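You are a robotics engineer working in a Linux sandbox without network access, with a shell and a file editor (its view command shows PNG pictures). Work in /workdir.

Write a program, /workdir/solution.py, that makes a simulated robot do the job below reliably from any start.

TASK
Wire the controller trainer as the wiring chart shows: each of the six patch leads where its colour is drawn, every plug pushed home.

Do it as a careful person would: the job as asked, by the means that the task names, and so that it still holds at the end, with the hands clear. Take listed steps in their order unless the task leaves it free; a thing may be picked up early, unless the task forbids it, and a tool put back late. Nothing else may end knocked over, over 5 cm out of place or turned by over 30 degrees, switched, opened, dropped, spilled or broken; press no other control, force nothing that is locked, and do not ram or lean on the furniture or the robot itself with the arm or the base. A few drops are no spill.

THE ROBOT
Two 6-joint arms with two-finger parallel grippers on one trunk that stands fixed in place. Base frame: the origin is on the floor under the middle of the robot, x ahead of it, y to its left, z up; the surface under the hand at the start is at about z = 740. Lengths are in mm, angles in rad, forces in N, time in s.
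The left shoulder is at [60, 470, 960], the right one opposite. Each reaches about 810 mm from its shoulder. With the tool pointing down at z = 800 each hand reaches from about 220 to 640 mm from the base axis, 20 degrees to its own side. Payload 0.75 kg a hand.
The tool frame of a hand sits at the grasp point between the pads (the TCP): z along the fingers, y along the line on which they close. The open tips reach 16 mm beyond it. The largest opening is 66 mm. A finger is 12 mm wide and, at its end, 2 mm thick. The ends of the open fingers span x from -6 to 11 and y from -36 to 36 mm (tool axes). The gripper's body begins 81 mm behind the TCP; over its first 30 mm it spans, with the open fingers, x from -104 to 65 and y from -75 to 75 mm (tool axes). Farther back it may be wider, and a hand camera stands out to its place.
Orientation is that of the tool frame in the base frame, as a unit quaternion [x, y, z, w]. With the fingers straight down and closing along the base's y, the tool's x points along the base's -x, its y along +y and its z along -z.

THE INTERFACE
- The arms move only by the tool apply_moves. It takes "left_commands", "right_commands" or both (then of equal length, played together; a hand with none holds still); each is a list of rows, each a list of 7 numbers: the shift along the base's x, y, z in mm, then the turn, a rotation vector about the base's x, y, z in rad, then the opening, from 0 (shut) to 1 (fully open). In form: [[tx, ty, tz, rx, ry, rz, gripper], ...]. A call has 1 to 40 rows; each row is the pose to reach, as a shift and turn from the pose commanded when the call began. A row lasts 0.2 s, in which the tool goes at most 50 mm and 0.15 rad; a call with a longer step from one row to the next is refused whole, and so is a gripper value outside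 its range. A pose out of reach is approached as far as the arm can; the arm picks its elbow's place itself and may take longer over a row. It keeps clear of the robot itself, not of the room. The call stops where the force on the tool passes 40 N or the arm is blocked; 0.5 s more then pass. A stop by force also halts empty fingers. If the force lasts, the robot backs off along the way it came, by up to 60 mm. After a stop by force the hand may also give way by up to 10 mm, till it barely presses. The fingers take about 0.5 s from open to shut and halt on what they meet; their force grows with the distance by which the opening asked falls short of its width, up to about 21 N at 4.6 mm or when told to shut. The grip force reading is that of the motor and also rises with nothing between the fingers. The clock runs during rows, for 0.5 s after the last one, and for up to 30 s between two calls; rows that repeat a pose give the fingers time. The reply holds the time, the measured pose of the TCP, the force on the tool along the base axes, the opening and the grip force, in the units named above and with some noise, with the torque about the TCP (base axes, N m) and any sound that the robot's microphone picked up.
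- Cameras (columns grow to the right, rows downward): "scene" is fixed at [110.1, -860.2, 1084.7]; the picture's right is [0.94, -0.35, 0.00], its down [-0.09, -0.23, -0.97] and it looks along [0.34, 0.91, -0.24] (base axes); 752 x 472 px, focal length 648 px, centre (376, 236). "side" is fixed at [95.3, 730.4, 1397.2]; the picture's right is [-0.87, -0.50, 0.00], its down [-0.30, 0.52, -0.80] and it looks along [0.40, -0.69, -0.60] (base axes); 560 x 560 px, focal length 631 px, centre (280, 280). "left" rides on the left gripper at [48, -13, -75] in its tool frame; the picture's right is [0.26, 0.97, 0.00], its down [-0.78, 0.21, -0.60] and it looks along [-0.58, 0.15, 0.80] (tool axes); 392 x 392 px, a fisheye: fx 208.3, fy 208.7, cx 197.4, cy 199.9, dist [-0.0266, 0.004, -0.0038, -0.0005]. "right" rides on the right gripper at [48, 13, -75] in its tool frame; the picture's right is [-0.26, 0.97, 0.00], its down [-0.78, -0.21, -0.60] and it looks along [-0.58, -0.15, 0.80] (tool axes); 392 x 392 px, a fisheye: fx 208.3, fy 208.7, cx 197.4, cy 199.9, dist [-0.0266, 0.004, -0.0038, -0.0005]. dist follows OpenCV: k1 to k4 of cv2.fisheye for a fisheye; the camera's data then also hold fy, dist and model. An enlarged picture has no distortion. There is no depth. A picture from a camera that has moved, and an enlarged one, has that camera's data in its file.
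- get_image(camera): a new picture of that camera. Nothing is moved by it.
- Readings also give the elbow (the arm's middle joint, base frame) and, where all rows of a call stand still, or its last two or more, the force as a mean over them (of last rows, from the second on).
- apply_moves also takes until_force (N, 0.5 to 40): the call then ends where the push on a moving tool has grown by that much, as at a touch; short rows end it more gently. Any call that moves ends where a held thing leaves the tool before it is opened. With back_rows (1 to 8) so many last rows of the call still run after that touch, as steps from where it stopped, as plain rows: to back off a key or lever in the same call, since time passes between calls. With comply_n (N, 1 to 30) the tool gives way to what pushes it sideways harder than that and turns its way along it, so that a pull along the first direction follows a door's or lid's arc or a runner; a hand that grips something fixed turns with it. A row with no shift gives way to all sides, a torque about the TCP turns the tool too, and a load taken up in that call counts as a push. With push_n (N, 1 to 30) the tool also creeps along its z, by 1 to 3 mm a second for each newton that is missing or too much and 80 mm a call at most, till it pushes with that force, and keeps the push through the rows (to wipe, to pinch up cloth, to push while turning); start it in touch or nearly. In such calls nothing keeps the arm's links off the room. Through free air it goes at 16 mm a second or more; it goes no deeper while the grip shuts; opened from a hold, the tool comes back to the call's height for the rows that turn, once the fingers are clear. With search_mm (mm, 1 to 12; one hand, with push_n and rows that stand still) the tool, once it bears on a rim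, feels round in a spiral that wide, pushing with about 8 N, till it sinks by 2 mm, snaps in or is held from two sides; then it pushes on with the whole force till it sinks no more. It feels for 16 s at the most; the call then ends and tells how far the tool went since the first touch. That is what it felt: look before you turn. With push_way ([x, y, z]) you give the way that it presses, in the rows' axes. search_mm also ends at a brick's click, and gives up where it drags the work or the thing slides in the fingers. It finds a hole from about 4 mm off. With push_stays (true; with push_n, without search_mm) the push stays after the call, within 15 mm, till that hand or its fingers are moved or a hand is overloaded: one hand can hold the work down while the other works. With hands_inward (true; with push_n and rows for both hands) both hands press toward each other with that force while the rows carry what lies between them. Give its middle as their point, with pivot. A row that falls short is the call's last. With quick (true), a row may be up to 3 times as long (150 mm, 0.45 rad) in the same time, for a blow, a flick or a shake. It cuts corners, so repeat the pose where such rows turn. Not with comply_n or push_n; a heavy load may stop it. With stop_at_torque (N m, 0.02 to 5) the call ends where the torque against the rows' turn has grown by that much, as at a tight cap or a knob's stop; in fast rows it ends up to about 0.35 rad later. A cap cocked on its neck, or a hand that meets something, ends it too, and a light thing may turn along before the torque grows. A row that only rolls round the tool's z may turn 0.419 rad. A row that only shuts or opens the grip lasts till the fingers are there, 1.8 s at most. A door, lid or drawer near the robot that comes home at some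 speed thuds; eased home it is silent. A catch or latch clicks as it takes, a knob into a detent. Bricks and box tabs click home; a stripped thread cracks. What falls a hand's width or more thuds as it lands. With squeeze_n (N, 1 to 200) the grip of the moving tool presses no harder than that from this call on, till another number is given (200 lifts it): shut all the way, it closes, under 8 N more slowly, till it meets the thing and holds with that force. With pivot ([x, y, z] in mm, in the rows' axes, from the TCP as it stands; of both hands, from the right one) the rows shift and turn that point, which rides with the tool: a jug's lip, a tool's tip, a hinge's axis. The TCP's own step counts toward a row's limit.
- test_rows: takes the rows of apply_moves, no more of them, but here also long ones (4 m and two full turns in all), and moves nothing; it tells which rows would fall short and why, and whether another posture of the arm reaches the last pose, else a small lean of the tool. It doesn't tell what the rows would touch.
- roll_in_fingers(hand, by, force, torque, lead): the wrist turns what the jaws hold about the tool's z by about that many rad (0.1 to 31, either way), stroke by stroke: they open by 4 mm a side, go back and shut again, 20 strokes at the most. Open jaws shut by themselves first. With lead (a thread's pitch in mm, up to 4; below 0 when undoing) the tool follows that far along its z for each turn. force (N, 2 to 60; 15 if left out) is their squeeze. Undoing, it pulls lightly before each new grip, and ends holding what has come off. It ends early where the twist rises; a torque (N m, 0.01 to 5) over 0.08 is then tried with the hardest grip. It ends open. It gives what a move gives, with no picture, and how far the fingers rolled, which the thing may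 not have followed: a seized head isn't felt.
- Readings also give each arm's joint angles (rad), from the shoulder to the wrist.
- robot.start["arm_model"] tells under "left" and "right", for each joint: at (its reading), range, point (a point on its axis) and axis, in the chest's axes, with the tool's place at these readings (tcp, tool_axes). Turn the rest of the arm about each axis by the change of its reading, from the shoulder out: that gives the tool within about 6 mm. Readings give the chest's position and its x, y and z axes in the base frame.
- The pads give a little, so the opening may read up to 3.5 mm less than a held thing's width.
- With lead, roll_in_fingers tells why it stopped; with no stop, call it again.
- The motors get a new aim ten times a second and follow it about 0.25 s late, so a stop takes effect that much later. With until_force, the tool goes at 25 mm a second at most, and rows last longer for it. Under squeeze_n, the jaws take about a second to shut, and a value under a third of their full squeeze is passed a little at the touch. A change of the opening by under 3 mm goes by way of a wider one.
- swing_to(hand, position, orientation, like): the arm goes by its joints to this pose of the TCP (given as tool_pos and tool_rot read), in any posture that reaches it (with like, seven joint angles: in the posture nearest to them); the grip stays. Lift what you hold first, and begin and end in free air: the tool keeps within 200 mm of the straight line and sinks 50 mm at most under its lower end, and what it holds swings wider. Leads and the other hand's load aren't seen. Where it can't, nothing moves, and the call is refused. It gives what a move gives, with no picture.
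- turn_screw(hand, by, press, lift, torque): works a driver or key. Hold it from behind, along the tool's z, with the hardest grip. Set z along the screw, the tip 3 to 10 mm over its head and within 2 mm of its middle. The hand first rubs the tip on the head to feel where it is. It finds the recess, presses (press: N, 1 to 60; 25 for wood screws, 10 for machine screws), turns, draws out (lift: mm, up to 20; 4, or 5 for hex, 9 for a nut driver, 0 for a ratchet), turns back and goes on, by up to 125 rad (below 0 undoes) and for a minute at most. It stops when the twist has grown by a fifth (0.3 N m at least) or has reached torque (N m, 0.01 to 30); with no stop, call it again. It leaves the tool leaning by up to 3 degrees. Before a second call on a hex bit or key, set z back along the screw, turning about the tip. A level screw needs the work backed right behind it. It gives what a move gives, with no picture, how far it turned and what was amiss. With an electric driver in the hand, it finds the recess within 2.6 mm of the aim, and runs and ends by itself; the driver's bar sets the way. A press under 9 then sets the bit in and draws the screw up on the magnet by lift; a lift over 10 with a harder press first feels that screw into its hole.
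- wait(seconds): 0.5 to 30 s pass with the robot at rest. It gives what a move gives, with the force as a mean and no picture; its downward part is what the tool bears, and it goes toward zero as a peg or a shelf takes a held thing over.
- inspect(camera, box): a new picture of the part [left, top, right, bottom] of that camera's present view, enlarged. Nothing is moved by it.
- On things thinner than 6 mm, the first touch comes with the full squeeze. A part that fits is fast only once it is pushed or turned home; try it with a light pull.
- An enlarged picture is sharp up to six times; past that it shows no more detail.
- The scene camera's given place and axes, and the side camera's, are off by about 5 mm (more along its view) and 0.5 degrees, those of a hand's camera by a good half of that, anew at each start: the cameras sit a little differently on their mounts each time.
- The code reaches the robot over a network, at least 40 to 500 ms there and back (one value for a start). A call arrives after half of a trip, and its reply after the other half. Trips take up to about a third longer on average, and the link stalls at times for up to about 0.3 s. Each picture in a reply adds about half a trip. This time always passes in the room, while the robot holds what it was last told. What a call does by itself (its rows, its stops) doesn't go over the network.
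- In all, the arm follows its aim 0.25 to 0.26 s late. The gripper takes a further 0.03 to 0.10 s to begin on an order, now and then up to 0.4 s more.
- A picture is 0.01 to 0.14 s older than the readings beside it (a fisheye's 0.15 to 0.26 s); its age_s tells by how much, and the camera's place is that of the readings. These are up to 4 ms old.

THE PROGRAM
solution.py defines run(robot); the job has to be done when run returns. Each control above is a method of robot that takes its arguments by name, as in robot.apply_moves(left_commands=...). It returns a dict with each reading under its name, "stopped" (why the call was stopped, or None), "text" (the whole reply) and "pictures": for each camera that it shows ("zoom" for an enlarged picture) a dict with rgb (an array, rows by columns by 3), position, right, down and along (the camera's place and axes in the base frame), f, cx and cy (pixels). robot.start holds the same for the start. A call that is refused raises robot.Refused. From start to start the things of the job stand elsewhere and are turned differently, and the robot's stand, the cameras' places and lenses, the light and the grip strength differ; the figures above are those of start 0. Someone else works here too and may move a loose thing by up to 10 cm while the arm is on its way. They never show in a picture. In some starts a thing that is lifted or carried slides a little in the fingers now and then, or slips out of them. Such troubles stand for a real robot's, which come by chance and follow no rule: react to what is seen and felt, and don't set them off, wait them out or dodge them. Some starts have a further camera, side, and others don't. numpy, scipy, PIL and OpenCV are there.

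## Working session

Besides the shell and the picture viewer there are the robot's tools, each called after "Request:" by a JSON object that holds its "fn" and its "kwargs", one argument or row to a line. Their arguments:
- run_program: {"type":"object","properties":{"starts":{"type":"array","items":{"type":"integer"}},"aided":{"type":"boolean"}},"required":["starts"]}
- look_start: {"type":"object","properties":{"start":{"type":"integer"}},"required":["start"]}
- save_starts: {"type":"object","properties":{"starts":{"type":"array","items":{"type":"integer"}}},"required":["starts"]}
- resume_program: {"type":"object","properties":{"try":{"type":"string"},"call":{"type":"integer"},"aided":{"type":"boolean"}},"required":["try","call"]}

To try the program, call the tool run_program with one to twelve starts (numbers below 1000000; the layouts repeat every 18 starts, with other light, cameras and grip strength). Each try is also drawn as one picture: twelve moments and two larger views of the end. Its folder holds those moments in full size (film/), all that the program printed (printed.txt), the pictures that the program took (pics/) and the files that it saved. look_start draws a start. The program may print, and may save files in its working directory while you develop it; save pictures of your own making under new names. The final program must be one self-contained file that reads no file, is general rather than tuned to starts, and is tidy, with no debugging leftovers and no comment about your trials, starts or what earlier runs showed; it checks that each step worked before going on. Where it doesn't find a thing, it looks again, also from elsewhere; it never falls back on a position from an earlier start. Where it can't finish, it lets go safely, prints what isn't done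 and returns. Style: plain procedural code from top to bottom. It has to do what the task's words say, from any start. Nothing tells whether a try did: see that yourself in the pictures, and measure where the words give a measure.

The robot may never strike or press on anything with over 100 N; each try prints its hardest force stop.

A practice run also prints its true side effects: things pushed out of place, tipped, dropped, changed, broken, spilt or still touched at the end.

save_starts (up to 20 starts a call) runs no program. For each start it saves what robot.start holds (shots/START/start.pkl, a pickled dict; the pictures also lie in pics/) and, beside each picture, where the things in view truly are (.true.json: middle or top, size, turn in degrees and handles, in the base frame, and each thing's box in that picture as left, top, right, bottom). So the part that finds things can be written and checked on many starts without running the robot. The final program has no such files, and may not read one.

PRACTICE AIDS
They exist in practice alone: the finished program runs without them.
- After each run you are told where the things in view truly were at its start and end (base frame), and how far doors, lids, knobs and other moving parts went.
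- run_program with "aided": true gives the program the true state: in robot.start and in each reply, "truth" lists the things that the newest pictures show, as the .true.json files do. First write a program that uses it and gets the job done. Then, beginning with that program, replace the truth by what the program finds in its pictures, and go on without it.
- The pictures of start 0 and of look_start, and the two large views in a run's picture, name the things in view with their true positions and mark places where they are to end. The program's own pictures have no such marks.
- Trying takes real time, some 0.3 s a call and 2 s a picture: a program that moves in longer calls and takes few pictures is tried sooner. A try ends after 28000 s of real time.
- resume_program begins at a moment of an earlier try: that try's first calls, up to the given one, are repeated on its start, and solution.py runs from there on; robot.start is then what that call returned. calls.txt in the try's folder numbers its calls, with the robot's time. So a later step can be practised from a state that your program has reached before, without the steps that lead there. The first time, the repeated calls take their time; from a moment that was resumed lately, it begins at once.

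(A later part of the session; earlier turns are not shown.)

```bash
cd /workdir/dev; cat p6.py
```

```text
from p5 import *
#CUT


# ---------------------------------------------------------------- handling plugs

def holding(hand):
    return 9.5 < width(hand) < 12.6


def in_room(hand, held):
    """A held plug's pose in the room, from its pose in the tool frame."""
    place, axes = pose(hand)
    return place + axes @ held[0], axes @ held[1]


def in_hand(hand, plug):
    """A plug's pose in the tool frame, centred between the pads."""
    place, axes = pose(hand)
    return (plug[0] - place) @ axes * [1, 0, 1], unit(plug[1] @ axes * [1, 0, 1])


def lower(hand, place, axes):
    """Comes straight down to a pose, so that the fingertips just bear on what may be under them. Stops at an obstacle."""
    for _ in range(3):
        short = glide(hand, place + 7 * UP, axes, step=6)
        state['note'].append(round(short, 1))#DBG
        if short > 8:
            return
        if length((pose(hand)[0] - place) * FLAT) < 1.7:
            break
    for _ in range(3):
        short = glide(hand, place - 2 * UP, axes, step=4)
        state['note'].append(round(short, 1))#DBG
        if short > 8 or pose(hand)[0][2] - place[2] < 1.5 or state["reading"][hand + "_ft_force"][2] > 4:
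            return


def withdraw(hand):
    """Opens the fingers a little and draws them away from a plug."""
    if not state["gap"][hand]:
        set_gap(hand, np.clip(round(width(hand)) + 12, RELEASE_GAP, 35))
    place, axes = pose(hand)
    way = way_out(hand, place, axes, state["gap"][hand])
    glide(hand, place + 40 * (UP if way is None else way) + 12 * UP, step=10)


def pick(hand, plug, grasp):
    """Picks up a loose plug; gives its pose in the tool frame, or None."""
    state["failed"].append((hand, grasp, body(plug)))
    make_room(hand, body(plug))
    place, axes = grasp_pose(plug, grasp)
    way = way_out(hand, place, axes, grasp_gap(grasp))
    set_gap(hand, grasp_gap(grasp))
    if not travel(hand, inverse(hand, place + 65 * way, axes), table_z() + 160):
        return None
    for back in (45, 26):
        short = glide(hand, place + back * way, axes, step=8)
        plug = confirm_plug(hand, state["colour"], plug, True) or plug
        grasp = best_grasp(hand, plug, *grasp[:2], 0.2)[1]
        if short > 15 or not grasp:
            log('regrasp None', short)
            withdraw(hand)
            return None
        place, axes = grasp_pose(plug, grasp)
        way = way_out(hand, place, axes, grasp_gap(grasp))
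    if grasp_gap(grasp) != state["gap"][hand]:
        set_gap(hand, grasp_gap(grasp))
    lower(hand, place, axes)
    error = pose(hand)[0] - place
    log('down', error @ about_z(heading(plug[1])), np.degrees(turn_of(axes.T @ pose(hand)[1])), state["reading"][hand + "_ft_force"], 'grasp', np.degrees(grasp[:4]).round(), grasp.shift, 'pinch', pinches(plug, place, axes))
    if length(error) < 7:
        set_gap(hand, 0)
        place, axes = pose(hand)
        above = place[2] - floor_height(plug, axes, grasp_gap(grasp))
        tip, pin = swung(plug, grasp.skew, grasp.shift)
        held = in_hand(hand, (tip + UP * (above if above < 2 and not grasp.roll else 0), pin))
        log('grip', width(hand), held[0], np.degrees(np.arctan2(held[1][0], held[1][2])).round())
        if holding(hand):
            glide(hand, place + 55 * UP)
        if holding(hand):
            state["failed"].pop()
            return held
    log('lost', width(hand))
    state["stirred"] = True
    withdraw(hand)
    return None


def see_held(hand, held, known):
    """Measures how a plug sits in the fingers; None if it can't be made out. A known pose is kept unless it clearly changed."""
    place, axes = pose(hand)
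    tip, pin = in_room(hand, held)
    for radius, slides, pitches in ((24, (0, 4, -4), (0,)), (38, (0, 6, -6, 12, -12), (0, 0.2, -0.2, 0.4, -0.4))):
        view = look(hand, around(tip - 12 * pin, radius))
        starts = [(tip + aside * axes[:, 1], pin) for aside in (2.5, -2.5)]
        starts += [(tip - GRIP_AT * pin + (GRIP_AT + slide) * way, way) for slide in slides for pitch in pitches
                   for way in [turn(pitch * axes[:, 1]) @ pin]]
        share, *kept = fit_plug(view, tip, pin, last=30, reaches=(0.7, 0.7), firm=(2, 2))
        options = [(share + 0.25 * known, *kept)] + [fit_plug(view, *start, last=30, firm=(0.4, 0.3)) for start in starts]
        share, *plug = max(options, key=lambda option: option[0] - (abs(option[2] @ axes[:, 1]) > 0.13))
        log('held', round(options[0][0] - .25 * known, 2), round(max(o[0] for o in options[1:]), 2), (plug[0] - place) @ axes, np.degrees(np.arctan2(plug[1] @ axes[:, 0], plug[1] @ axes[:, 2])).round(1), np.degrees(plug[1] @ axes[:, 1]).round(1), radius, view=view, plug=plug)
        if share > 0.6 and abs(plug[1] @ axes[:, 1]) <= 0.13:
            return (plug[0] - place) @ axes, plug[1] @ axes
    return None


def see_tipping(hand, held):
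    """A held plug's pose anew if the picture clearly shows it tipped between the pads, else as it was."""
    place, axes = pose(hand)
    tip, pin = in_room(hand, held)
    view = look(hand, around(tip - 12 * pin, 24))
    sight, options = unit(tip - PIN * pin - view["place"]), []
    for pitch in (0, -0.35, -0.28, -0.21, 0.21, 0.28, 0.35, 0.42, 0.5, 0.57):
        way = turn(pitch * axes[:, 1]) @ pin
        start = tip + PIN * (way - pin) + sight * ((GRIP_AT - PIN) * (way - pin) @ sight)
        share, *plug = fit_plug(view, start, way, last=30, reaches=(1, 0.7), firm=(0.1, 0.3))
        options.append((share - 0.15, ((plug[0] - place) @ axes, plug[1] @ axes)) if pitch else (share, held))
    log('tipping', [round(float(o[0]), 2) for o in options], view=view)
    return max(options, key=lambda option: option[0])[1]


def bring(hand, goal, height, via=()):
    """Carries a held plug through free air; tells whether it got there. A taut cable may have tugged at the other plug."""
    arrived = travel(hand, goal, height, via)
    if length(np.multiply(state["reading"][hand + "_ft_force"], FLAT)) > 14:
        log('TAUT', state["reading"][hand + "_ft_force"])
        state["stirred"] = True
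        state["loosened"] |= {socket for socket, colour in state["seated"].items() if colour == state["colour"]}
    return arrived and holding(hand)


def sink(hand):
    """Goes straight down till a held plug is just over what lies under it, or till the hand meets something."""
    place = pose(hand)[0]
    glide(hand, place * FLAT + UP * min(place[2], rest_level(place) + 25), until_force=15)


def lay_down(hand, held, plug, grasp, via):
    """Lays a held plug down at a pose; gives the pose in which it was left."""
    make_room(hand, body(plug))
    place, axes = grasp_pose(plug, Grasp(*grasp[:2]))
    if bring(hand, inverse(hand, place + 40 * UP, axes), table_z() + 110, via):
        glide(hand, place + 3 * UP, axes, step=8)
    elif holding(hand):
        sink(hand)
    laid = in_room(hand, held)
    log('laid', width(hand), body(laid))
    withdraw(hand)
    state["tried"].append(plug)
    return laid[0] * FLAT + UP * rest_level(body(laid)), unit(laid[1] * FLAT)


def sighted_place(socket):
    """Where a socket is, as the hand's camera saw the panel last."""
    middle, axes = state["sighted"]
    return middle + axes @ SOCKETS[socket]


def see_socket(hand, socket, reach):
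    """Looks at the panel round a socket; tells whether it could be made out."""
    view = look(hand, around(sighted_place(socket), reach))
    middle, axes, shares = fit_rings(view, *state["sighted"], reaches=(5, 3, 2) if reach > 60 else (3, 2, 1.5), stiff=0.05)
    log('socket', shares[socket].round(2), shares.sum().round(1), middle + axes @ SOCKETS[socket] - socket_place(socket), np.degrees(turn_of(axes @ state['panel'][1].T)), view=view, panel=(middle, axes))
    if shares[socket] < 0.3 and shares.sum() < 1.5:
        return False
    state["sighted"] = middle, axes
    return True


def approach(hand, held, socket, bearing, offset):
    """Brings a held plug down toward its socket, or beside it, looking at both; gives its pose in the fingers, or None."""
    state["sighted"], seen = state["panel"], False
    for height, reach in ((45, 90), (22, 45)):
        if held and holding(hand):
            glide(hand, *upright_pose(held, sighted_place(socket) + offset + height * UP, bearing), step=8)
            seen |= see_socket(hand, socket, reach)
            held = see_held(hand, held, True)
    state["stirred"] |= length((sighted_place(socket) - socket_place(socket)) * FLAT) > 4
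    return held if seen else None


def side_step(hand, held, socket, bearing):
    """From which side a plug next slides to a socket that a cable gets in the way of: an offset, or zero for from above."""
    tries = state["pinched"].count(socket)
    offsets = [SWEEP * about_z(bearing + angle)[:, 0] for angle in (np.pi, 1.4, -1.4, 0)]
    offsets = [offset for offset in offsets if all(
        clearance(hand, q, 12) > 3 and joint_room(q) > 0.02 for share in (1, -0.7)
        for q in [inverse(hand, *upright_pose(held, socket_place(socket) + share * offset, bearing))])]
    return offsets[(tries - 1) % len(offsets)] if tries and offsets else np.zeros(3)


def sweep(hand, held, socket, bearing, offset):
    """Lowers a held plug beside its socket and moves it past the hole just over the panel, to shove cables away."""
    for share, height in ((1, 7), (1, 2), (0, 1.5), (-0.7, 1.5), (-0.3, 3)):
        glide(hand, *upright_pose(held, sighted_place(socket) + share * offset + height * UP, bearing), step=5)
        log('sweep', (in_room(hand, held)[0] - sighted_place(socket)) @ about_z(bearing), state["reading"][hand + "_ft_force"], view=look(hand, around(sighted_place(socket), 45)))


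def hover(hand, held, socket, bearing):
    """Brings a held plug's tip to just over the middle of its socket; tells whether it got there."""
    error = np.zeros(3)
    for step, (height, damping) in enumerate(((4 if socket in state["pinched"] else 8, 0), (4, 0.2), *[(3.5, 0.6)] * 4)):
        glide(hand, *upright_pose(held, sighted_place(socket) + height * UP + damping * error * FLAT, bearing), step=8)
        if not step:
            see_socket(hand, socket, 45)
        error = in_room(hand, held)[0] - sighted_place(socket)
        log('aim', height, error @ about_z(bearing))
        if length(error * FLAT) < 0.8 and error[2] < 7:
            break
    return holding(hand) and length(error * FLAT) < 3


def true_tip(hand, held, socket):
    """From a plug that stands on the panel: by how much its tip is off what the picture alone suggests, in the tool frame."""
    eye, tip = camera_pose(hand, read_joints(hand), state["offsets"][hand])[0], in_room(hand, held)[0]
    normal = state["sighted"][1][:, 2]
    beyond = (sighted_place(socket) - tip) @ normal / (unit(tip - eye) @ normal)
    log('contact', round(beyond, 1), tip + beyond * unit(tip - eye) - sighted_place(socket))
    return np.clip(beyond, -7, 7) * unit(tip - eye) @ pose(hand)[1]


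def seat(hand, held, socket, bearing):
    """Sets a plug on its socket and presses it till it snaps home. After a miss it sees where the tip stands, and aims anew."""
    drift, stray = state["drift"][hand], np.zeros(3)
    for force, aside in ((7, 0), (8, 0), (10, 0), (10, 1.8), (10, -1.8)):
        aimed = held[0] + drift + stray + aside * np.cross(held[1], [0, 1, 0]), held[1]
        if not hover(hand, aimed, socket, bearing):
            break
        glide(hand, pose(hand)[0] - UP * (in_room(hand, aimed)[0] - sighted_place(socket) + 4), step=4)
        state['note'].append(((in_room(hand, aimed)[0] - sighted_place(socket)) @ about_z(bearing)).round(1).tolist())#DBG
        press(hand, [force])
        error = in_room(hand, aimed)[0] - sighted_place(socket)
        entered = error[2] < -2.8
        if not entered and see_socket(hand, socket, 45):
            held = see_held(hand, held, True) or held
            drift = true_tip(hand, held, socket)
            stray = np.clip(0.3 * stray + 0.6 * (error * FLAT) @ pose(hand)[1], -3, 3)
        if entered and "snap" not in state["heard"]:
            press(hand, [13, 17, 21, 25])
        log('peck', 'SNAP' if 'snap' in state['heard'] else 'jam' if entered else 'miss', (in_room(hand, aimed)[0] - sighted_place(socket)) @ about_z(bearing), width(hand), 'drift', drift, 'stray', stray)
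        if "snap" in state["heard"]:
            state["drift"][hand] = (state["drift"][hand] + drift) / 2
            return True
        glide(hand, pose(hand)[0] + UP * (np.clip((sighted_place(socket) - in_room(hand, aimed)[0])[2], 0, PIN) + 7), step=6)
    return False


def is_home(hand, socket):
    """Whether a plug that stands between the open fingers is down on the panel."""
    view = look(hand, around(sighted_place(socket) + 15 * UP, 45))
    middle, axes, _ = fit_rings(view, *state["sighted"], reaches=(3, 2, 1.5), stiff=0.05)
    height = standing_height(view, middle + axes @ SOCKETS[socket], axes[:, 2])
    log('standing', socket, state['seated'][socket], height, 'true', state['robot'].height(socket), view=view, panel=(middle, axes))
    return height < 1.4


def pull_out(hand, socket):
    """Grips the seated plug that stands between the fingers and pulls it out; tells whether it has it."""
    set_gap(hand, 0)
    place = pose(hand)[0]
    state["stirred"] = True
    state["loosened"].add(socket)
    if holding(hand):
        press(hand, np.linspace(-12, -26, 10))
        log('unplugged', state['heard'], width(hand))
    if holding(hand) and pose(hand)[0][2] - place[2] > PIN - 3:
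        del state["seated"][socket]
        glide(hand, place + 75 * UP, step=8)
    return holding(hand) and socket not in state["seated"]


def plug_in(hand, held, socket):
    """Carries a held plug to its socket, pushes it home and lets go; tells whether it is in.

    After a failure it tries from another direction. A plug that springs back off a cable under it is pulled out again.
    """
    bearings = []
    while holding(hand) and len(bearings) < 2:
        held = see_held(hand, held, False)
        if held and (bearings or socket in state["pinched"]):
            held = see_tipping(hand, held)
        if not held or not 24 < (held[0] - PAD) @ held[1] < 44:
            break
        cost, bearing = best_bearing(hand, socket, held, 0.3, bearings)
        offset = side_step(hand, held, socket, bearing)
        log('bearing', hand, socket, round(cost, 1), np.degrees(bearing).round(), offset)
        make_room(hand, socket_place(socket))
        above = inverse(hand, *upright_pose(held, socket_place(socket) + offset + 70 * UP, bearing))
        if cost == np.inf or not bring(hand, above, table_z() + 160):
            break
        seen = approach(hand, held, socket, bearing, offset)
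        if seen and offset.any():
            sweep(hand, seen, socket, bearing, offset)
        if seen and seat(hand, seen, socket, bearing):
            state["seated"][socket] = state["colour"]
            state["loosened"].discard(socket)
            set_gap(hand, RELEASE_GAP)
            if is_home(hand, socket):
                return True
            state["pinched"].append(socket)
            if state["pinched"].count(socket) > 5 or not pull_out(hand, socket):
                return socket in state["seated"]
            held = seen
        else:
            state["stirred"] = True
            bearings.append(bearing)
            glide(hand, pose(hand)[0] + 55 * UP, step=8)
    return False


def reach_for(hand, socket):
    """Puts the open fingers round a seated plug; tells whether they got there."""
    held, state["sighted"] = ready_hold(READY_ANGLE), state["panel"]
    cost, bearing = best_bearing(hand, socket, held, 0.3)
    place, axes = upright_pose(held, socket_place(socket) - PIN * UP, bearing)
    way = unit(UP / 3 - axes[:, 2])
    make_room(hand, place)
    set_gap(hand, GRASP_GAP)
    if cost == np.inf or not travel(hand, inverse(hand, place + 80 * way, axes), table_z() + 160):
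        return False
    for back in (55, 28, 0, 0):
        place = upright_pose(held, sighted_place(socket) - PIN * UP, bearing)[0]
        short = glide(hand, place + back * way, axes, step=6)
        if back:
            see_socket(hand, socket, 35 + back)
    log('unplug', socket, round(short, 1))
    return short < 5


# ---------------------------------------------------------------- the job

def carry(plug, partner, hand, grasp, place, held=None, via=()):
    """Takes a plug, which may be held already, to another place on the table."""
    log('move', hand, grasp and np.degrees(grasp[:4]).round(), place and body(place), place and np.degrees(heading(place[1])).round(), np.round(via).tolist())
    if not hand:
        state["failed"].append((None, None, body(plug)))
    held = hand and (held or pick(hand, plug, grasp))
    if held:
        laid = lay_down(hand, held, place, grasp, via)
        state["loose"][state["colour"]] = [laid] + ([dragged(partner, [*via, tail(laid)])] if partner else [])


def tow(plug, picks, sockets, held=None):
    """Draws a lead far out to one side, so that its other plug follows into the open, and lays it beside the trainer.

    The stiff cable may shove the other plug on the way back, so it is not to point at the table's edge or at the trainer.
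    """
    side, middle = SIDE[picks[0][1]], state["panel"][0]
    via = ([] if held else lane_route(body(plug), side, 300)) + [[max(middle[0] - 50, 410), middle[1] + side * 520, table_z() + 220]]
    partner = middle * FLAT + [-100, side * 210, table_z() + 6], np.array([0, -side, 0])
    places = [(cost + max(0, state["edge"] - (tail(place) - TRAIL * place[1])[0]) / 15, place)
              for cost, place in places_to_plug_from(socket_costs(sockets[1]), socket_place(sockets[0]), partner)
              if side * on_panel(body(place))[1] > 0 and on_panel(body(place))[0] > -60 and side * place[1][1] < 0.1]
    hand, grasp, place = plan_move(plug, picks, places)
    log('tow', hand)
    if held and not hand:
        _, hand, grasp = picks[0]
        place = min(places, key=lambda option: option[0])[1]
    carry(plug, partner, hand, grasp, place, held, via)


def fetch(plugs, sockets):
    """Brings a loose lead a step nearer to lying in the open on the side of its first socket."""
    taker = nearer_hand(sockets[0])
    options = [(cost + 5 * (hand != taker) - SIDE[taker] * body(plug)[1] / 300, hand, index)
               for index, plug in enumerate(plugs) for cost, hand, _ in picks_of(plug)]
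    if not options:
        state["tried"].append(plugs[0])
        return
    _, hand, index = min(options)
    plug, partner = plugs[index], plugs[1 - index] if len(plugs) > 1 else None
    picks = [option for option in picks_of(plug) if option[1] == hand]
    if hand == taker:
        tow(plug, picks, sockets)
    else:
        hand, grasp, place = plan_move(plug, picks, places_to_hand_over(taker))
        via = lane_route(body(plug), SIDE[taker], SIDE[taker] * on_panel(body(place))[1]) if place else ()
        carry(plug, partner, hand, grasp, place, via=via)


def nearer_hand(socket):
    return "left" if SOCKETS[socket, 1] > 0 else "right"


def start_over(sockets):
    """Pulls out the one plug of a lead that is in, to draw its other plug from where it can't be found or picked up."""
    socket = next(socket for socket in sockets if socket in state["seated"])
    hand = nearer_hand(socket)
    state.update(tried=[], failed=[])
    if reach_for(hand, socket) and pull_out(hand, socket):
        plug = socket_place(socket), np.array([1.0, 0, 0])
        tow(plug, [(0, hand, Grasp(READY_ANGLE, np.pi))], sockets, ready_hold(READY_ANGLE))
    else:
        withdraw(hand)


def make_sure(socket):
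    """Takes a close look at a plug that may have come loose, and plugs it in anew if it has."""
    hand = nearer_hand(socket)
    if reach_for(hand, socket):
        if is_home(hand, socket):
            state["loosened"].discard(socket)
        elif pull_out(hand, socket):
            plug = socket_place(socket), np.array([1.0, 0, 0])
            return deliver(hand, ready_hold(READY_ANGLE), socket, plug, Grasp(READY_ANGLE, np.pi), None, socket_place(socket))
    withdraw(hand)


def deliver(hand, held, socket, plug, grasp, partner, anchor):
    """Plugs a held plug in, or else lays it down where it can be taken anew."""
    if plug_in(hand, held, socket):
        state["loose"][state["colour"]] = [partner] if partner else []
        state["tried"] = []
    elif holding(hand):
        places = places_to_plug_from(socket_costs(socket), anchor, partner)
        place = plan_move(plug, [(0, hand, grasp)], places)[2] or min(places, key=lambda option: option[0])[1]
        return carry(plug, partner, hand, grasp, place, held)
    withdraw(hand)


def stuck(plug):
    """Whether a loose plug lies where it can't be picked up."""
    failures = sum(length(spot - body(plug)) < 25 for _, _, spot in state["failed"])
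    return failures > 2 or min([np.inf] + [option[0] for option in picks_of(plug)]) > 14


def advance(colour, sockets):
    """Takes one step with a lead: plugs one end in, or lays it where it is easier to take."""
    empty = [socket for socket in sockets if socket not in state["seated"]]
    plugs = find_plugs(colour, len(empty))
    state["picks"] = {}
    trouble = len(plugs) < len(empty) or any(map(stuck, plugs))
    if trouble: log('trouble', len(plugs), [stuck(p) for p in plugs])#DBG
    if len(empty) == 1 and (trouble or len(state["tried"]) > 5):
        return start_over(sockets)
    if not plugs:
        state["stirred"] = True
        return
    astray = any(on_panel(body(plug))[1] * np.sign(SOCKETS[sockets[0], 1]) < -20 for plug in plugs)
    if len(empty) == 2 and (trouble or astray) and len(state["tried"]) < 6:
        return fetch(plugs, sockets)
    socket, costs = empty[0], socket_costs(empty[0])
    anchor = socket_place(min(sockets, key=lambda socket: socket in empty))
    options = []
    for plug, partner in zip(plugs, plugs[::-1] if len(plugs) > 1 else [None]):
        strain = length((tail(partner) - anchor) * FLAT) - SLACK if partner else 0
        cramp = max(0, 40 - free_space(body(partner)[None])[0]) / 12 if partner else 0
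        cost, hand, grasp = plan_direct(plug, costs)
        rank = min(cost, 20) + cramp + (10 + strain / 50 if strain > 0 else strain / 100)
        options.append((rank, cost, strain, hand, grasp, plug, partner))
    _, cost, strain, hand, grasp, plug, partner = min(options, key=lambda option: option[0])
    log('plan', colour, socket, {h: round(float(costs[h, READY_ANGLE]), 1) for h in SIDE}, round(cost, 1), round(strain), hand, grasp and np.degrees(grasp[:4]).round())
    if strain > 0 and len(state["tried"]) < 5:
        move = plan_move(partner, picks_of(partner), places_to_plug_from(socket_costs(empty[1]), anchor, plug))
        if move[0]:
            return carry(partner, plug, *move)
    if cost > min(costs.values()) + 3 + len(state["tried"]):
        move = plan_move(plug, picks_of(plug), places_to_plug_from(costs, anchor, partner))
        if move[0] or not hand:
            return carry(plug, partner, *move)
    held = hand and pick(hand, plug, grasp)
    if held:
        deliver(hand, held, socket, plug, grasp, partner, anchor)


def unsure(sockets):
    """Those of some sockets whose plugs are in but may have come loose."""
    return [socket for socket in sockets if socket in state["seated"] and socket in state["loosened"]]


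def is_done(sockets):
    return all(socket in state["seated"] for socket in sockets) and not unsure(sockets)


def wire(colour, sockets):
    """Works at one lead till both its plugs are in."""
    state.update(colour=colour, tried=[], failed=[])
    for k in range(14):
        if state["stirred"]:
            check_trainer(np.array([0, 20 * np.sign(SOCKETS[sockets[0], 1]), 0]))
        if is_done(sockets) or state["reading"]["time_s"] > TIME_LIMIT:
            break
        if all(socket in state["seated"] for socket in sockets):
            make_sure(unsure(sockets)[0])
        else:
            advance(colour, sockets)
        state['robot'].shot(f'{colour}{k}'); state['robot'].wait(seconds=0.5); state['robot'].snap(f'{colour} {k} {len(state["seated"])}')#DBG
    state["stirred"] = True


def wire_trainer():
    """Does the whole job; tells what is left undone."""
    if not (find_trainer() or find_trainer()):
        return ["the trainer was not found"]
    log('trainer', state['panel'][0])
    wiring = read_chart(min(SIDE, key=lambda hand: length(pose(hand)[0] - state["panel"][0])))
    if not wiring:
        return ["the wiring chart could not be read"]
    state['note'].clear()
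    survey()
    state['wiring'] = wiring; state['robot'].wait(seconds=0.5); state['robot'].snap('surveyed')#DBG
    for _ in range(3):
        for colour in sorted(wiring, key=lambda colour: (abs(SOCKETS[wiring[colour][0], 1]), wiring[colour][0])):
            if not is_done(wiring[colour]):
                wire(colour, wiring[colour])
        seen = [check_trainer(np.array([0, 70 * side, 0])) for side in (1, -1)]
        if is_done(range(len(SOCKETS))) or state["reading"]["time_s"] > TIME_LIMIT:
            break
    return ([f"no {colour} plug is surely home in socket {socket + 1}" for colour in wiring for socket in wiring[colour]
             if not is_done([socket]) or state["pinched"].count(socket) > 5]
            + ["the finished wiring could not be checked by eye"] * (not any(seen)))


def let_go(hand):
    """Puts down what a hand may still hold, and parks it."""
    if not state["gap"][hand]:
        sink(hand)
        withdraw(hand)
    park(hand)


def run(robot):
    begin(robot)
    state['logger'] = robot.logger#DBG
    try:
        undone = wire_trainer()
    except robot.Refused as refusal:
        undone = [f"{len(SOCKETS) - len(state['seated'])} plugs, as the robot refused a move: {refusal}"]
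    for hand in SIDE:
        let_go(hand)
    print("Not done: " + "; ".join(undone) if undone else "All six leads are plugged in as the chart shows.")
```

```bash
cd /workdir/dev; cat p2.py p3.py p4.py; cat wrapper.py
```

```text
from p1 import *
#CUT


def outline_mask(view, solids):
    """A mask of the picture: 0 where one of these convex solids, given by its corners, lies."""
    mask = np.ones(view["rgb"].shape[:2], np.uint8)
    for corners in solids:
        hull = cv2.convexHull(np.clip(project(view, np.array(corners, float)), -9000, 9000).astype(np.int32))
        cv2.fillConvexPoly(mask, hull, 0)
    return mask


def in_sight(view, margin=0.025):
    """A mask of the picture: 1 where the hand's own fingers do not hide the room."""
    eye, camera = mount(view["hand"], state["offsets"][view["hand"]][6:])
    solids = [[(x, side * (view["gap"] / 2 + y), z) for x0, x1, thick, z in part for x in (x0, x1) for y in (0, thick)]
              for side in (1, -1) for part in (FINGER[:4], FINGER[3:])]
    solids.append(list(itertools.product((-25, 22), (-60, 60), (-72, -78))))
    mask = outline_mask(dict(view, place=eye, axes=camera), solids)
    return (cv2.distanceTransform(mask, cv2.DIST_L2, 3) > margin * view["f"]).astype(np.float32)


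def flatten(view, middle, axes, half, step, shown=1):
    """A plane as seen square on, with a mask of what is in sight. Rows run along its x, columns along its y."""
    x, y = (step * np.arange(-int(h / step), int(h / step) + 1) for h in half)
    pixels = project(view, middle + x[:, None, None] * axes[:, 0] + y[None, :, None] * axes[:, 1])
    shrink = step * view["f"] / length(middle - view["place"])
    image = cv2.GaussianBlur(view["rgb"].astype(np.float32), (0, 0), max(0.3, 0.35 * shrink))
    return sample(image, pixels), (sample(in_sight(view) * shown, pixels) > 0.99).astype(np.float32)


def edges_along(values):
    """For each row of samples: where it changes most, as a fraction of the row, and by how much."""
    rows = np.arange(len(values))
    k = np.clip(values.argmax(1), 1, values.shape[1] - 2)
    before, peak, after = values[rows, k - 1], values[rows, k], values[rows, k + 1]
    shift = np.clip(0.5 * (before - after) / np.minimum(before - 2 * peak + after, -1e-9), -1, 1)
    return (k + shift + 1) / (values.shape[1] + 1), peak


# ---------------------------------------------------------------- the trainer

def contrast(image, mask):
    """Local light and dark of a flattened picture, whatever the exposure."""
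    grey = np.log(image.mean(-1) + 8)
    around = cv2.GaussianBlur(grey * mask, (0, 0), 5) / (cv2.GaussianBlur(mask, (0, 0), 5) + 1e-6)
    return cv2.GaussianBlur(np.tanh(3 * (grey - around)) * mask, (0, 0), 0.8)


def drawn_panel():
    """The trainer's top as it is known before it has been seen: light fields with dark rings."""
    x, y = np.meshgrid(np.arange(-100, 101, 2.0), np.arange(-134, 135, 2.0), indexing="ij")
    image = np.where((np.abs(x) > 31) & (np.abs(x) < 86) & (np.abs(y) < 125), 200, 130)
    image[(np.abs(x) > 58) & (np.abs(x) < 83) & (np.abs(y) < 120)] = 140
    for socket in SOCKETS:
        image[np.hypot(x - socket[0], y - socket[1]) < RING] = 55
    return contrast(image[..., None].astype(np.float32), np.ones(x.shape, np.float32))


def match_panel(view, middle, axes, reach, swing):
    """Slides and turns the panel's pattern over the picture, near a pose; gives the best pose."""
    pattern = state["pattern"]
    half = np.array(pattern.shape) - 1.0 + reach
    best = (-np.inf, middle, axes)
    for angle in np.arange(-swing, swing + 0.01, 0.04):
        turned = axes @ about_z(angle)
        image, mask = flatten(view, middle, turned, half, 2)
        covered = cv2.matchTemplate(mask, pattern ** 2, cv2.TM_CCORR) + 0.1 * (pattern ** 2).sum()
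        scores = cv2.matchTemplate(contrast(image, mask), pattern, cv2.TM_CCORR) / covered ** 0.75
        if scores.max() > best[0]:
            shift = 2 * (np.array(np.unravel_index(scores.argmax(), scores.shape)) - np.array(scores.shape) // 2)
            best = (scores.max(), middle + turned[:, :2] @ shift, turned)
    return best[1:]


def likeness(view, middle, axes):
    """How well the picture agrees with the panel's pattern at this pose, from -1 to 1."""
    image, mask = flatten(view, middle, axes, np.array(state["pattern"].shape) - 1.0, 2)
    seen, pattern = contrast(image, mask), state["pattern"] * mask
    return (seen * pattern).sum() / np.sqrt((seen ** 2).sum() * (pattern ** 2).sum() + 1e-6)


def fit_rings(view, middle, axes, reaches=(6, 4, 2.5, 2), stiff=0.02):
    """Refines the panel's pose on the rims of its rings; also gives the share of each rim that fits."""
    outward = np.tile([about_z(a)[:, 0] for a in np.arange(32) * np.pi / 16], (12, 1))
    centres = np.repeat(SOCKETS, 32, 0)
    grey = cv2.GaussianBlur(view["rgb"].astype(np.float32).mean(-1), (0, 0), 0.7)
    mask = in_sight(view)
    pivot = SOCKETS[np.argmin(length((middle + SOCKETS @ axes.T - view["place"]) @ view["axes"][:, :2]))]

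    def moved(x):
        turned = turn(x[3:] / 100) @ axes
        return middle + axes @ pivot - turned @ pivot + x[:3], turned

    def misfit(x, index, directions, weight):
        m, a = moved(x)
        eye, d = (view["place"] - m) @ a, directions @ a
        return np.r_[weight * (length(eye - d * eye[2] / d[:, 2:] - centres[index]) - RING), stiff * x * np.repeat([0.2, 1], 3)]

    x = np.zeros(6)
    for reach in reaches:
        m, a = moved(x)
        radii = np.r_[RING + np.linspace(-reach, reach, 21), RING - 3, RING + 2.5]
        pixels = project(view, m + (centres[:, None] + radii[:, None] * outward[:, None]) @ a.T)
        values = sample(grey, pixels) + 5
        where, _ = edges_along(values[:, 2:21] - values[:, :19])
        dark, light = np.minimum(values[:, 21], values[:, :11].min(1)), values[:, [20, 22]].max(1)
        index = np.flatnonzero((sample(mask, pixels).min(1) > 0.99) & (light > 1.5 * dark))
        span = (pixels[:, 20] - pixels[:, 0])[index]
        rim = index, rays(view, pixels[index, 0] + where[index, None] * span), np.minimum(1, length(span) / (3 * reach))
        x = least_squares(misfit, x, args=rim, loss="cauchy", f_scale=reach / 8).x
    return (*moved(x), np.bincount(index[np.abs(misfit(x, *rim)[:-6]) < 0.4] // 32, minlength=12) / 32)


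def locate_panel(view, middle, axes, reach, swing):
    """The panel's pose in a picture, with the share of each ring's rim that fits and its likeness."""
    middle, axes, _ = fit_rings(view, *match_panel(view, middle, axes, reach, swing), reaches=(6, 4))
    options = []
    for columns in (0, -1, 1, -2, 2):
        found = fit_rings(view, middle + 42 * columns * axes[:, 1], axes, reaches=(3, 2))
        options.append((*found, likeness(view, *found[:2])))
    return max(options, key=lambda option: option[3] + 0.05 * option[2].sum())


def calibrate(sightings):
    """Finds the joints' offsets, the cameras' places on the hands and the trainer's pose from rings that were seen."""
    spread = np.tile([0.015, 0.008, 0.008, 0.04, 0.025, 0.025, 3, 3, 3], 2)

    def unpack(x):
        offsets = dict(zip(SIDE, (x[4:] * spread).reshape(2, 9)))
        return offsets, (x[:3] + UP * (TABLE_Z + TRAINER_HEIGHT), about_z(x[3] / 100))

    def misfit(x):
        offsets, (middle, axes) = unpack(x)
        errors = [x[4:], x[2:3] / 4]
        for hand, read, sockets, directions in sightings:
            eye, camera = camera_pose(hand, read, offsets[hand])
            errors.append(np.cross(middle + SOCKETS[sockets] @ axes.T - eye, directions @ camera.T).ravel() / 0.8)
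        return np.concatenate(errors)

    middle, axes = state["panel"]
    guess = np.r_[middle[:2], 0, 100 * heading(axes[:, 0]), np.zeros(18)]
    state["offsets"], state["panel"] = unpack(least_squares(misfit, guess, loss="soft_l1", f_scale=2).x)


def sight_trainer(hand, q, middle, axes, reach, swing, rings):
    """Looks at the trainer from these joint angles; gives the picture and what it shows, if so many rings are in it."""
    if not travel(hand, q, table_z() + 160):
        return None
    view = look(hand, around(middle, 130 + reach))
    middle, axes, shares, alike = locate_panel(view, middle, axes, reach + 10, swing)
    sockets = np.flatnonzero(shares > 0.6)
    return (view, middle, axes, sockets) if alike > 0.7 and len(sockets) >= rings and axes[2, 2] > 0.98 else None


def find_trainer():
    """Finds the trainer, learns its look and calibrates both arms on it; tells whether that worked."""
    state["pattern"] = drawn_panel()
    level = TABLE_Z + TRAINER_HEIGHT
    places = [("right", 440, -20), ("right", 440, -170), ("left", 440, 110), ("left", 420, 270), ("right", 420, -330)]
    while places:
        hand, x, y = places.pop(0)
        park(OTHER[hand])
        target = np.array([x, y, level])
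        options = view_poses(hand, target, 370)
        found = options and sight_trainer(hand, options[0], target, np.eye(3), 170, 0.52, 6)
        for q in (view_poses(hand, found[1], 320)[:5] if found else []):
            if len(found[3]) < 12:
                found = sight_trainer(hand, q, found[1], found[2], 60, 0.08, 12) or found
        if found and len(found[3]) == 12:
            break
    else:
        return False
    state["panel"] = found[1] * FLAT + level * UP, about_z(heading(found[2][:, 0]))
    sightings, flats = [], []
    for hand in (hand, OTHER[hand]):
        park(OTHER[hand])
        visited = [joints(hand)]
        for distance, slant in ((300, 0.25), (250, 0.5), (260, 0), (230, 0.75), (280, 0.25), (240, 0.5), (0, 0)):
            if found:
                view, middle, axes, sockets = found
                directions = unit(middle + SOCKETS[sockets] @ axes.T - view["place"]) @ view["axes"]
                sightings.append((view["hand"], view["read"], sockets, directions))
                calibrate(sightings)
                flats.append(flatten(view, middle, axes, np.array(state["pattern"].shape) - 1.0, 2))
                state["pattern"] = sum(contrast(*flat) for flat in flats) / np.maximum(sum(m for _, m in flats), 1)
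            options = distance and view_poses(hand, state["panel"][0], distance, (slant, slant + 0.25))
            found = None
            if options:
                visited.append(max(options, key=lambda q: min(np.abs(q - v).sum() for v in visited)))
                found = sight_trainer(hand, visited[-1], *state["panel"], 45, 0.08, 6)
        if sum(sighting[0] == hand for sighting in sightings) < 3:
            return False
    state["edge"] = max(state["panel"][0][0] - 200, 185)  # the table reaches at least this far toward the robot
    state['sightings']=sightings#DBG
    return True


def begin(robot):
    level = TABLE_Z + TRAINER_HEIGHT
    state.clear()
    state.update(robot=robot, reading=robot.start, gap={hand: OPENING for hand in SIDE},
                 offsets={hand: np.zeros(9) for hand in SIDE}, seated={}, wood={}, loose={}, tried=[], failed=[],
                 cables=np.zeros((1, 3)), stirred=False, heard="", loosened=set(), pinched=[], drift={hand: np.zeros(3) for hand in SIDE}, views=[], note=[],
                 panel=(np.array([450.0, 0, level]), np.eye(3)),
                 chart=(np.array([800.0, 0, 800]), np.eye(3), np.array([160.0, 350, 250])))
    state["lens"] = {hand: ([picture["cx"], picture["cy"]], picture["f"], len(picture["rgb"]))
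                     for hand, picture in robot.start.get("pictures", {}).items()}
from p2 import *
#CUT


# ---------------------------------------------------------------- seeing plugs

def tints(rgb):
    """Red against green, blue against green and lightness, as logarithms."""
    log = np.log(rgb + np.float32(10))
    return np.stack([log[..., 0] - log[..., 1], log[..., 2] - log[..., 1], 0.5 * log.mean(-1)], -1)


def box_corners(middle, axes, half):
    return middle + np.array(list(itertools.product(*zip(-half, half)))) @ axes.T


def top_view(view, middle, radius):
    """The level plane through a point from above: tints against the wood, and masks of what shows of it.

    The first mask takes in the trainer's walls, before which a plug may lean; the second leaves them out.
    """
    panel, axes = state["panel"]
    solids = [box_corners(panel + axes @ (SOCKETS[socket] + 22 * UP), axes, np.array([7, 7, 24]))
              for socket in state["seated"]]
    on_table, walls = middle[2] < panel[2] - 20, []
    if on_table:
        walls = [box_corners(panel + axes @ TRAINER_MIDDLE, axes, TRAINER_HALF + 1)]
        solids += [walls[0][1::2], box_corners(*state["chart"])]
    (image, mask), (_, plane) = (flatten(view, middle, np.eye(3), (radius, radius), STEP, outline_mask(view, hiding))
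                                 for hiding in (solids, solids + walls))
    image = tints(image)
    if on_table and plane.mean() > 0.3:
        state["wood"].setdefault(view["hand"], []).append(np.median(image[plane > 0], axis=0))
    image -= np.median(state["wood"].get(view["hand"], [WOOD]), axis=0)
    light = np.where(plane > 0, image[..., 2], np.median(image[plane > 0, 2]) if plane.any() else 0)
    image[..., 2] -= cv2.medianBlur(np.clip(128 + 128 * light, 0, 255).astype(np.uint8), 45) / 128 - 1
    return image, mask, plane


def share_of(colour, image):
    """How much each pixel looks like a lead of this colour, from 0 to 1."""
    tint, (least, greatest) = np.float32(COLOURS[colour][:2]), COLOURS[colour][2:]
    chroma, light = image[..., :2], image[..., 2]
    amount = np.clip(chroma @ tint / (tint @ tint), 0, 2)
    stray = length(chroma - amount[..., None] * tint) / (0.12 + 0.15 * length(tint))
    return np.minimum(amount, 1) * np.exp(-stray ** 2) * np.clip(1 + np.minimum(light - least, greatest - light) / 0.12, 0, 1)


def note_cables(view, middle, radius):
    """Brings the list of spots on the table where a lead shows up to date, for the part that is in this picture."""
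    middle = middle * FLAT + UP * (table_z() + 3)
    image, _, plane = top_view(view, middle, radius)
    shares = np.array([share_of(colour, image) for colour in COLOURS])
    marked = (shares.max(0) > 0.75) * plane
    cells = np.argwhere(marked * cv2.blur(marked, (3, 3)) > 0.4)
    old = state["cables"]
    hidden = sample(plane, (old[None, :, 1::-1] - middle[1::-1]) / STEP + len(plane) / 2)[0] < 0.5
    new = np.c_[middle[:2] + STEP * (cells - len(plane) // 2), shares.argmax(0)[tuple(cells.T)]]
    state["cables"] = np.vstack([old[hidden], new])


def plug_pattern(angle):
    """Weights that add up to 1 over a lying plug, and to less over a cable or a broad patch of its colour."""
    x, y = np.meshgrid(*[STEP * np.arange(-28, 29)] * 2, indexing="ij")
    s, across = 30 - x * np.cos(angle) - y * np.sin(angle), np.abs(y * np.cos(angle) - x * np.sin(angle))
    parts = ((0.45, 15, 44, 0, 3), (0.45, 15, 44, 3, 5.3), (0.2, 46, 62, 0, 2), (-0.6, 2, 11.5, 2.5, 8),
             (-0.2, 2, 11.5, 0, 2.5), (-0.8, 12, 44, 8.5, 12), (-0.3, 50, 62, 5, 9))
    masks = [(weight, (s0 <= s) & (s <= s1) & (a0 <= across) & (across < a1)) for weight, s0, s1, a0, a1 in parts]
    return sum(weight * mask / mask.sum() for weight, mask in masks).astype(np.float32) / 1.1


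def spot_plugs(view, colour, middle, radius):
    """Likely plugs of a colour that lie level about a point: their score, tip and pin direction, the best first."""
    image, mask, plane = top_view(view, middle, radius)
    share, mask = share_of(colour, image), plane if colour == "black" else mask
    angles = np.arange(36) * np.pi / 18
    scores = np.array([cv2.filter2D(share * mask, -1, np.maximum(pattern, 0))
                       + cv2.filter2D(np.maximum(share * mask, 0.2 - mask), -1, np.minimum(pattern, 0))
                       for pattern in map(plug_pattern, angles)])
    best, found = scores.max(0), []
    while best.max() > 0.25 and len(found) < 4:
        row, column = np.unravel_index(best.argmax(), best.shape)
        pin = about_z(angles[scores[:, row, column].argmax()])[:, 0]
        place = middle + STEP * np.array([row - len(best) // 2, column - len(best) // 2, 0])
        found.append((best.max(), place + 30 * pin, pin))
        ends = [(int(column + k * pin[1] / STEP), int(row + k * pin[0] / STEP)) for k in (-22, 18)]
        cv2.line(best, *ends, 0, int(18 / STEP))
    return found


def outline_axes(tip, pin, eye):
    """The directions from a plug's axis to its side and to its front, as seen from an eye."""
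    side = unit(np.cross(pin, eye - tip))
    return side, np.cross(side, pin)


def shoulder_arc(tip, pin, side, front):
    """Points on the front of the edge with which a plug meets the panel."""
    angles = np.radians(np.r_[-60:61:8])[:, None]
    return tip - PIN * pin + 5.2 * (np.sin(angles) * side + np.cos(angles) * front)


def plug_outline(tip, pin, eye, last):
    """Points on a plug's outline as seen from an eye, up to a distance from its tip, and their outward directions."""
    side, front = outline_axes(tip, pin, eye)
    s = np.r_[3:12, 16:44, 44.8, 45.5, 46.2, 49:57]
    s = s[s < last, None]
    radius = np.interp(s, *PLUG.T)
    slope = np.interp(s + 0.5, *PLUG.T) - np.interp(s - 0.5, *PLUG.T)
    arc = shoulder_arc(tip, pin, side, front)
    points = [tip - s * pin + radius * side, tip - s * pin - radius * side, arc, tip + np.c_[[-0.4, 0, 0.4]] * side]
    return np.vstack(points), unit(np.vstack([slope * pin + side, slope * pin - side, np.tile(pin, (len(arc) + 3, 1))]))


def fit_plug(view, tip, pin, last=57, reaches=(4, 2, 1, 0.7), firm=(0.03, 0.05)):
    """Fits a plug's outline to the picture, holding its distance and its pitch as firmly as told.

    Gives the share of the outline that fits, the tip and the pin's direction.
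    """
    if "tints" not in view:
        rgb = view["rgb"].astype(np.float32) + 20
        view.update(tints=cv2.GaussianBlur(tints(rgb) * np.float32([1, 1, 2.5]), (0, 0), 0.9), mask=in_sight(view, 0.005))
    eye = view["place"]
    sight = unit(tip - 25 * pin - eye)
    side = unit(np.cross(pin, sight))
    frame = np.array([side, np.cross(sight, side), sight])
    hold = np.array([0.01, 0.01, firm[0], 0.01, firm[1]])

    def moved(x):
        way = unit(pin + (x[3] * side + x[4] * np.cross(side, pin)) / 25)
        return tip - 25 * pin + x[:3] @ frame + 25 * way, way

    def errors(x, edges, normals):
        return ((project(view, plug_outline(*moved(x), eye, last)[0]) - edges) * normals).sum(1)

    x = np.zeros(5)
    for reach in reaches:
        points, outward = plug_outline(*moved(x), eye, last)
        offsets = np.linspace(-1, 1, int(12 * reach) + 5)
        pixels = project(view, points[:, None] + reach * offsets[:, None] * outward[:, None])
        values = sample(view["tints"], pixels)
        where, strength = edges_along(length(values[:, 2:] - values[:, :-2]) * np.exp(-0.5 * offsets[1:-1] ** 2))
        span = pixels[:, -1] - pixels[:, 0]
        seen = sample(view["mask"], pixels).min(1) > 0.99
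        edges = pixels[:, 0] + where[:, None] * span, 2 * reach * span / (length(span)[:, None] ** 2 + 1e-6)
        weight = np.clip(strength / 0.045, 0, 1) * seen
        error = errors(x, *edges)
        slopes = np.transpose([(errors(x + step, *edges) - error) / 0.01 for step in 0.01 * np.eye(5)])
        change = np.zeros(5)
        for scale in reach / np.array([2, 3, 4, 6, 6, 6]):
            trust = slopes.T * weight ** 2 / (1 + ((error + slopes @ change) / scale) ** 2)
            change = -np.linalg.solve(trust @ slopes + np.diag(hold ** 2), trust @ error + hold ** 2 * x)
        x = x + change
    fits = (np.abs(errors(x, *edges)) < 0.25) & (weight > 0.4)
    sides = fits[:-19].sum() / max(seen[:-19].sum(), 0.5 * len(seen[:-19]))
    return (0.6 * sides + 0.4 * fits[-19:].mean(), *moved(x))


def standing_height(view, place, normal):
    """How far a plug that stands in a socket is short of home, by the taper of its handle and by its shoulder."""
    _, tip, pin = fit_plug(view, place - PIN * normal, -normal, last=44, reaches=(2, 1, 0.7), firm=(2, 2))
    tip = tip + pin * ((place - tip) @ normal / (pin @ normal) + PIN)
    side, front = outline_axes(tip, pin, view["place"])
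    s, heights = np.linspace(44.4, 46.6, 7)[:, None], np.arange(-0.75, 5, 0.25)
    edges = [(tip - s * pin + np.interp(s, *PLUG.T) * way, unit(way - 0.75 * pin)) for way in (side, -side)]
    score = 0
    for points, outward in [*edges, (shoulder_arc(tip, pin, side, front), pin)]:
        inner, outer = (project(view, points - heights[:, None, None] * pin + step * outward) for step in (-0.3, 0.3))
        change = length(sample(view["tints"], inner) - sample(view["tints"], outer)) * (sample(view["mask"], outer) > 0.99)
        score = score + (change / (change + 0.3)).mean(1)
    return heights[score.argmax()]
from p3 import *
#CUT


# ---------------------------------------------------------------- the chart

def locate_chart(view):
    """The pose of the panel's drawing on the chart, or None. The drawing is a little larger than the panel."""
    shrunk = dict(view, place=view["place"] / CHART_SCALE)
    panel = state["panel"][0]
    poses = [match_panel(shrunk, np.array([x, panel[1], table_z() + 146]) / CHART_SCALE,
                         about_z(yaw) @ about_y(-CHART_LEAN), (20, 170), 0)
             for x in panel[0] + np.arange(170, 400, 14) for yaw in np.arange(-0.4, 0.41, 0.1)]
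    poses = [fit_rings(shrunk, *found)[:2] for found in sorted(poses, key=lambda found: -likeness(shrunk, *found))[:3]]
    middle, axes = max(poses, key=lambda found: likeness(shrunk, *found))
    state['note'].append(('chart',round(likeness(shrunk, middle, axes),2),(middle*CHART_SCALE).round(),np.degrees([heading(-axes[:,2]),np.arccos(axes[2,2])]).round()))
    return (middle * CHART_SCALE, axes) if likeness(shrunk, middle, axes) > 0.5 else None


def read_dots(view, middle, axes):
    """The tints of the drawn sockets that are in sight, against the drawing as a whole."""
    image, mask = flatten(view, middle, axes * CHART_SCALE, (90, 130), 1)
    image = tints(image)
    image -= np.median(image[mask > 0], axis=0) + [-COLOURS["white"][0], -COLOURS["white"][1], 0]
    spots = [np.s_[int(x) + 87:int(x) + 94, int(y) + 127:int(y) + 134] for x, y, _ in SOCKETS]
    return {socket: np.median(image[spot], axis=(0, 1)) for socket, spot in enumerate(spots) if mask[spot].all()}


def pair_dots(dots):
    """The two sockets of each colour, or None if the dots' colours are not clear."""
    shares = np.array([share_of(colour, np.array([dots[socket] for socket in sorted(dots)])) for colour in COLOURS])
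    ends, sockets = linear_sum_assignment(np.repeat(shares, 2, axis=0), maximize=True)
    state['note'].append(shares[ends // 2, sockets].round(2))
    if shares[ends // 2, sockets].min() < 0.35:
        return None
    return dict(zip(COLOURS, np.sort(sockets.reshape(-1, 2)).tolist()))


def read_chart(hand):
    """Finds the chart and reads which sockets each colour joins; None if it can't be read."""
    target, dots = state["panel"][0] * FLAT + [260, 0, table_z() + 130], {}
    for attempt in range(8):
        park(OTHER[hand])
        options = view_poses(hand, target, 330, (0.9, 1.05, 1.2))
        if options and travel(hand, options[attempt // 2 * 3 % len(options)], table_z() + 200):
            view = look(hand, around(target, 250))
            found = locate_chart(view)
            if found:
                target, axes = found
                state["chart"] = target + axes @ CHART_MIDDLE, axes, CHART_HALF
                dots.update(read_dots(view, target, axes))
                wiring = len(dots) == len(SOCKETS) and pair_dots(dots)
                if wiring:
                    return wiring
        hand = OTHER[hand]
    return None
import sys, pickle, os, time, glob, traceback; sys.path.insert(0,'/workdir/dev')
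import p6
from rec import Rec, restore
def run(robot):
    robot=Rec(robot)
    try: p6.run(robot); robot.shot('end')
    except Exception: p6.log(traceback.format_exc()); print(traceback.format_exc()[-300:])
    finally: print(len(p6.state['seated']),round(robot.t),round(time.process_time())); robot.save()
```

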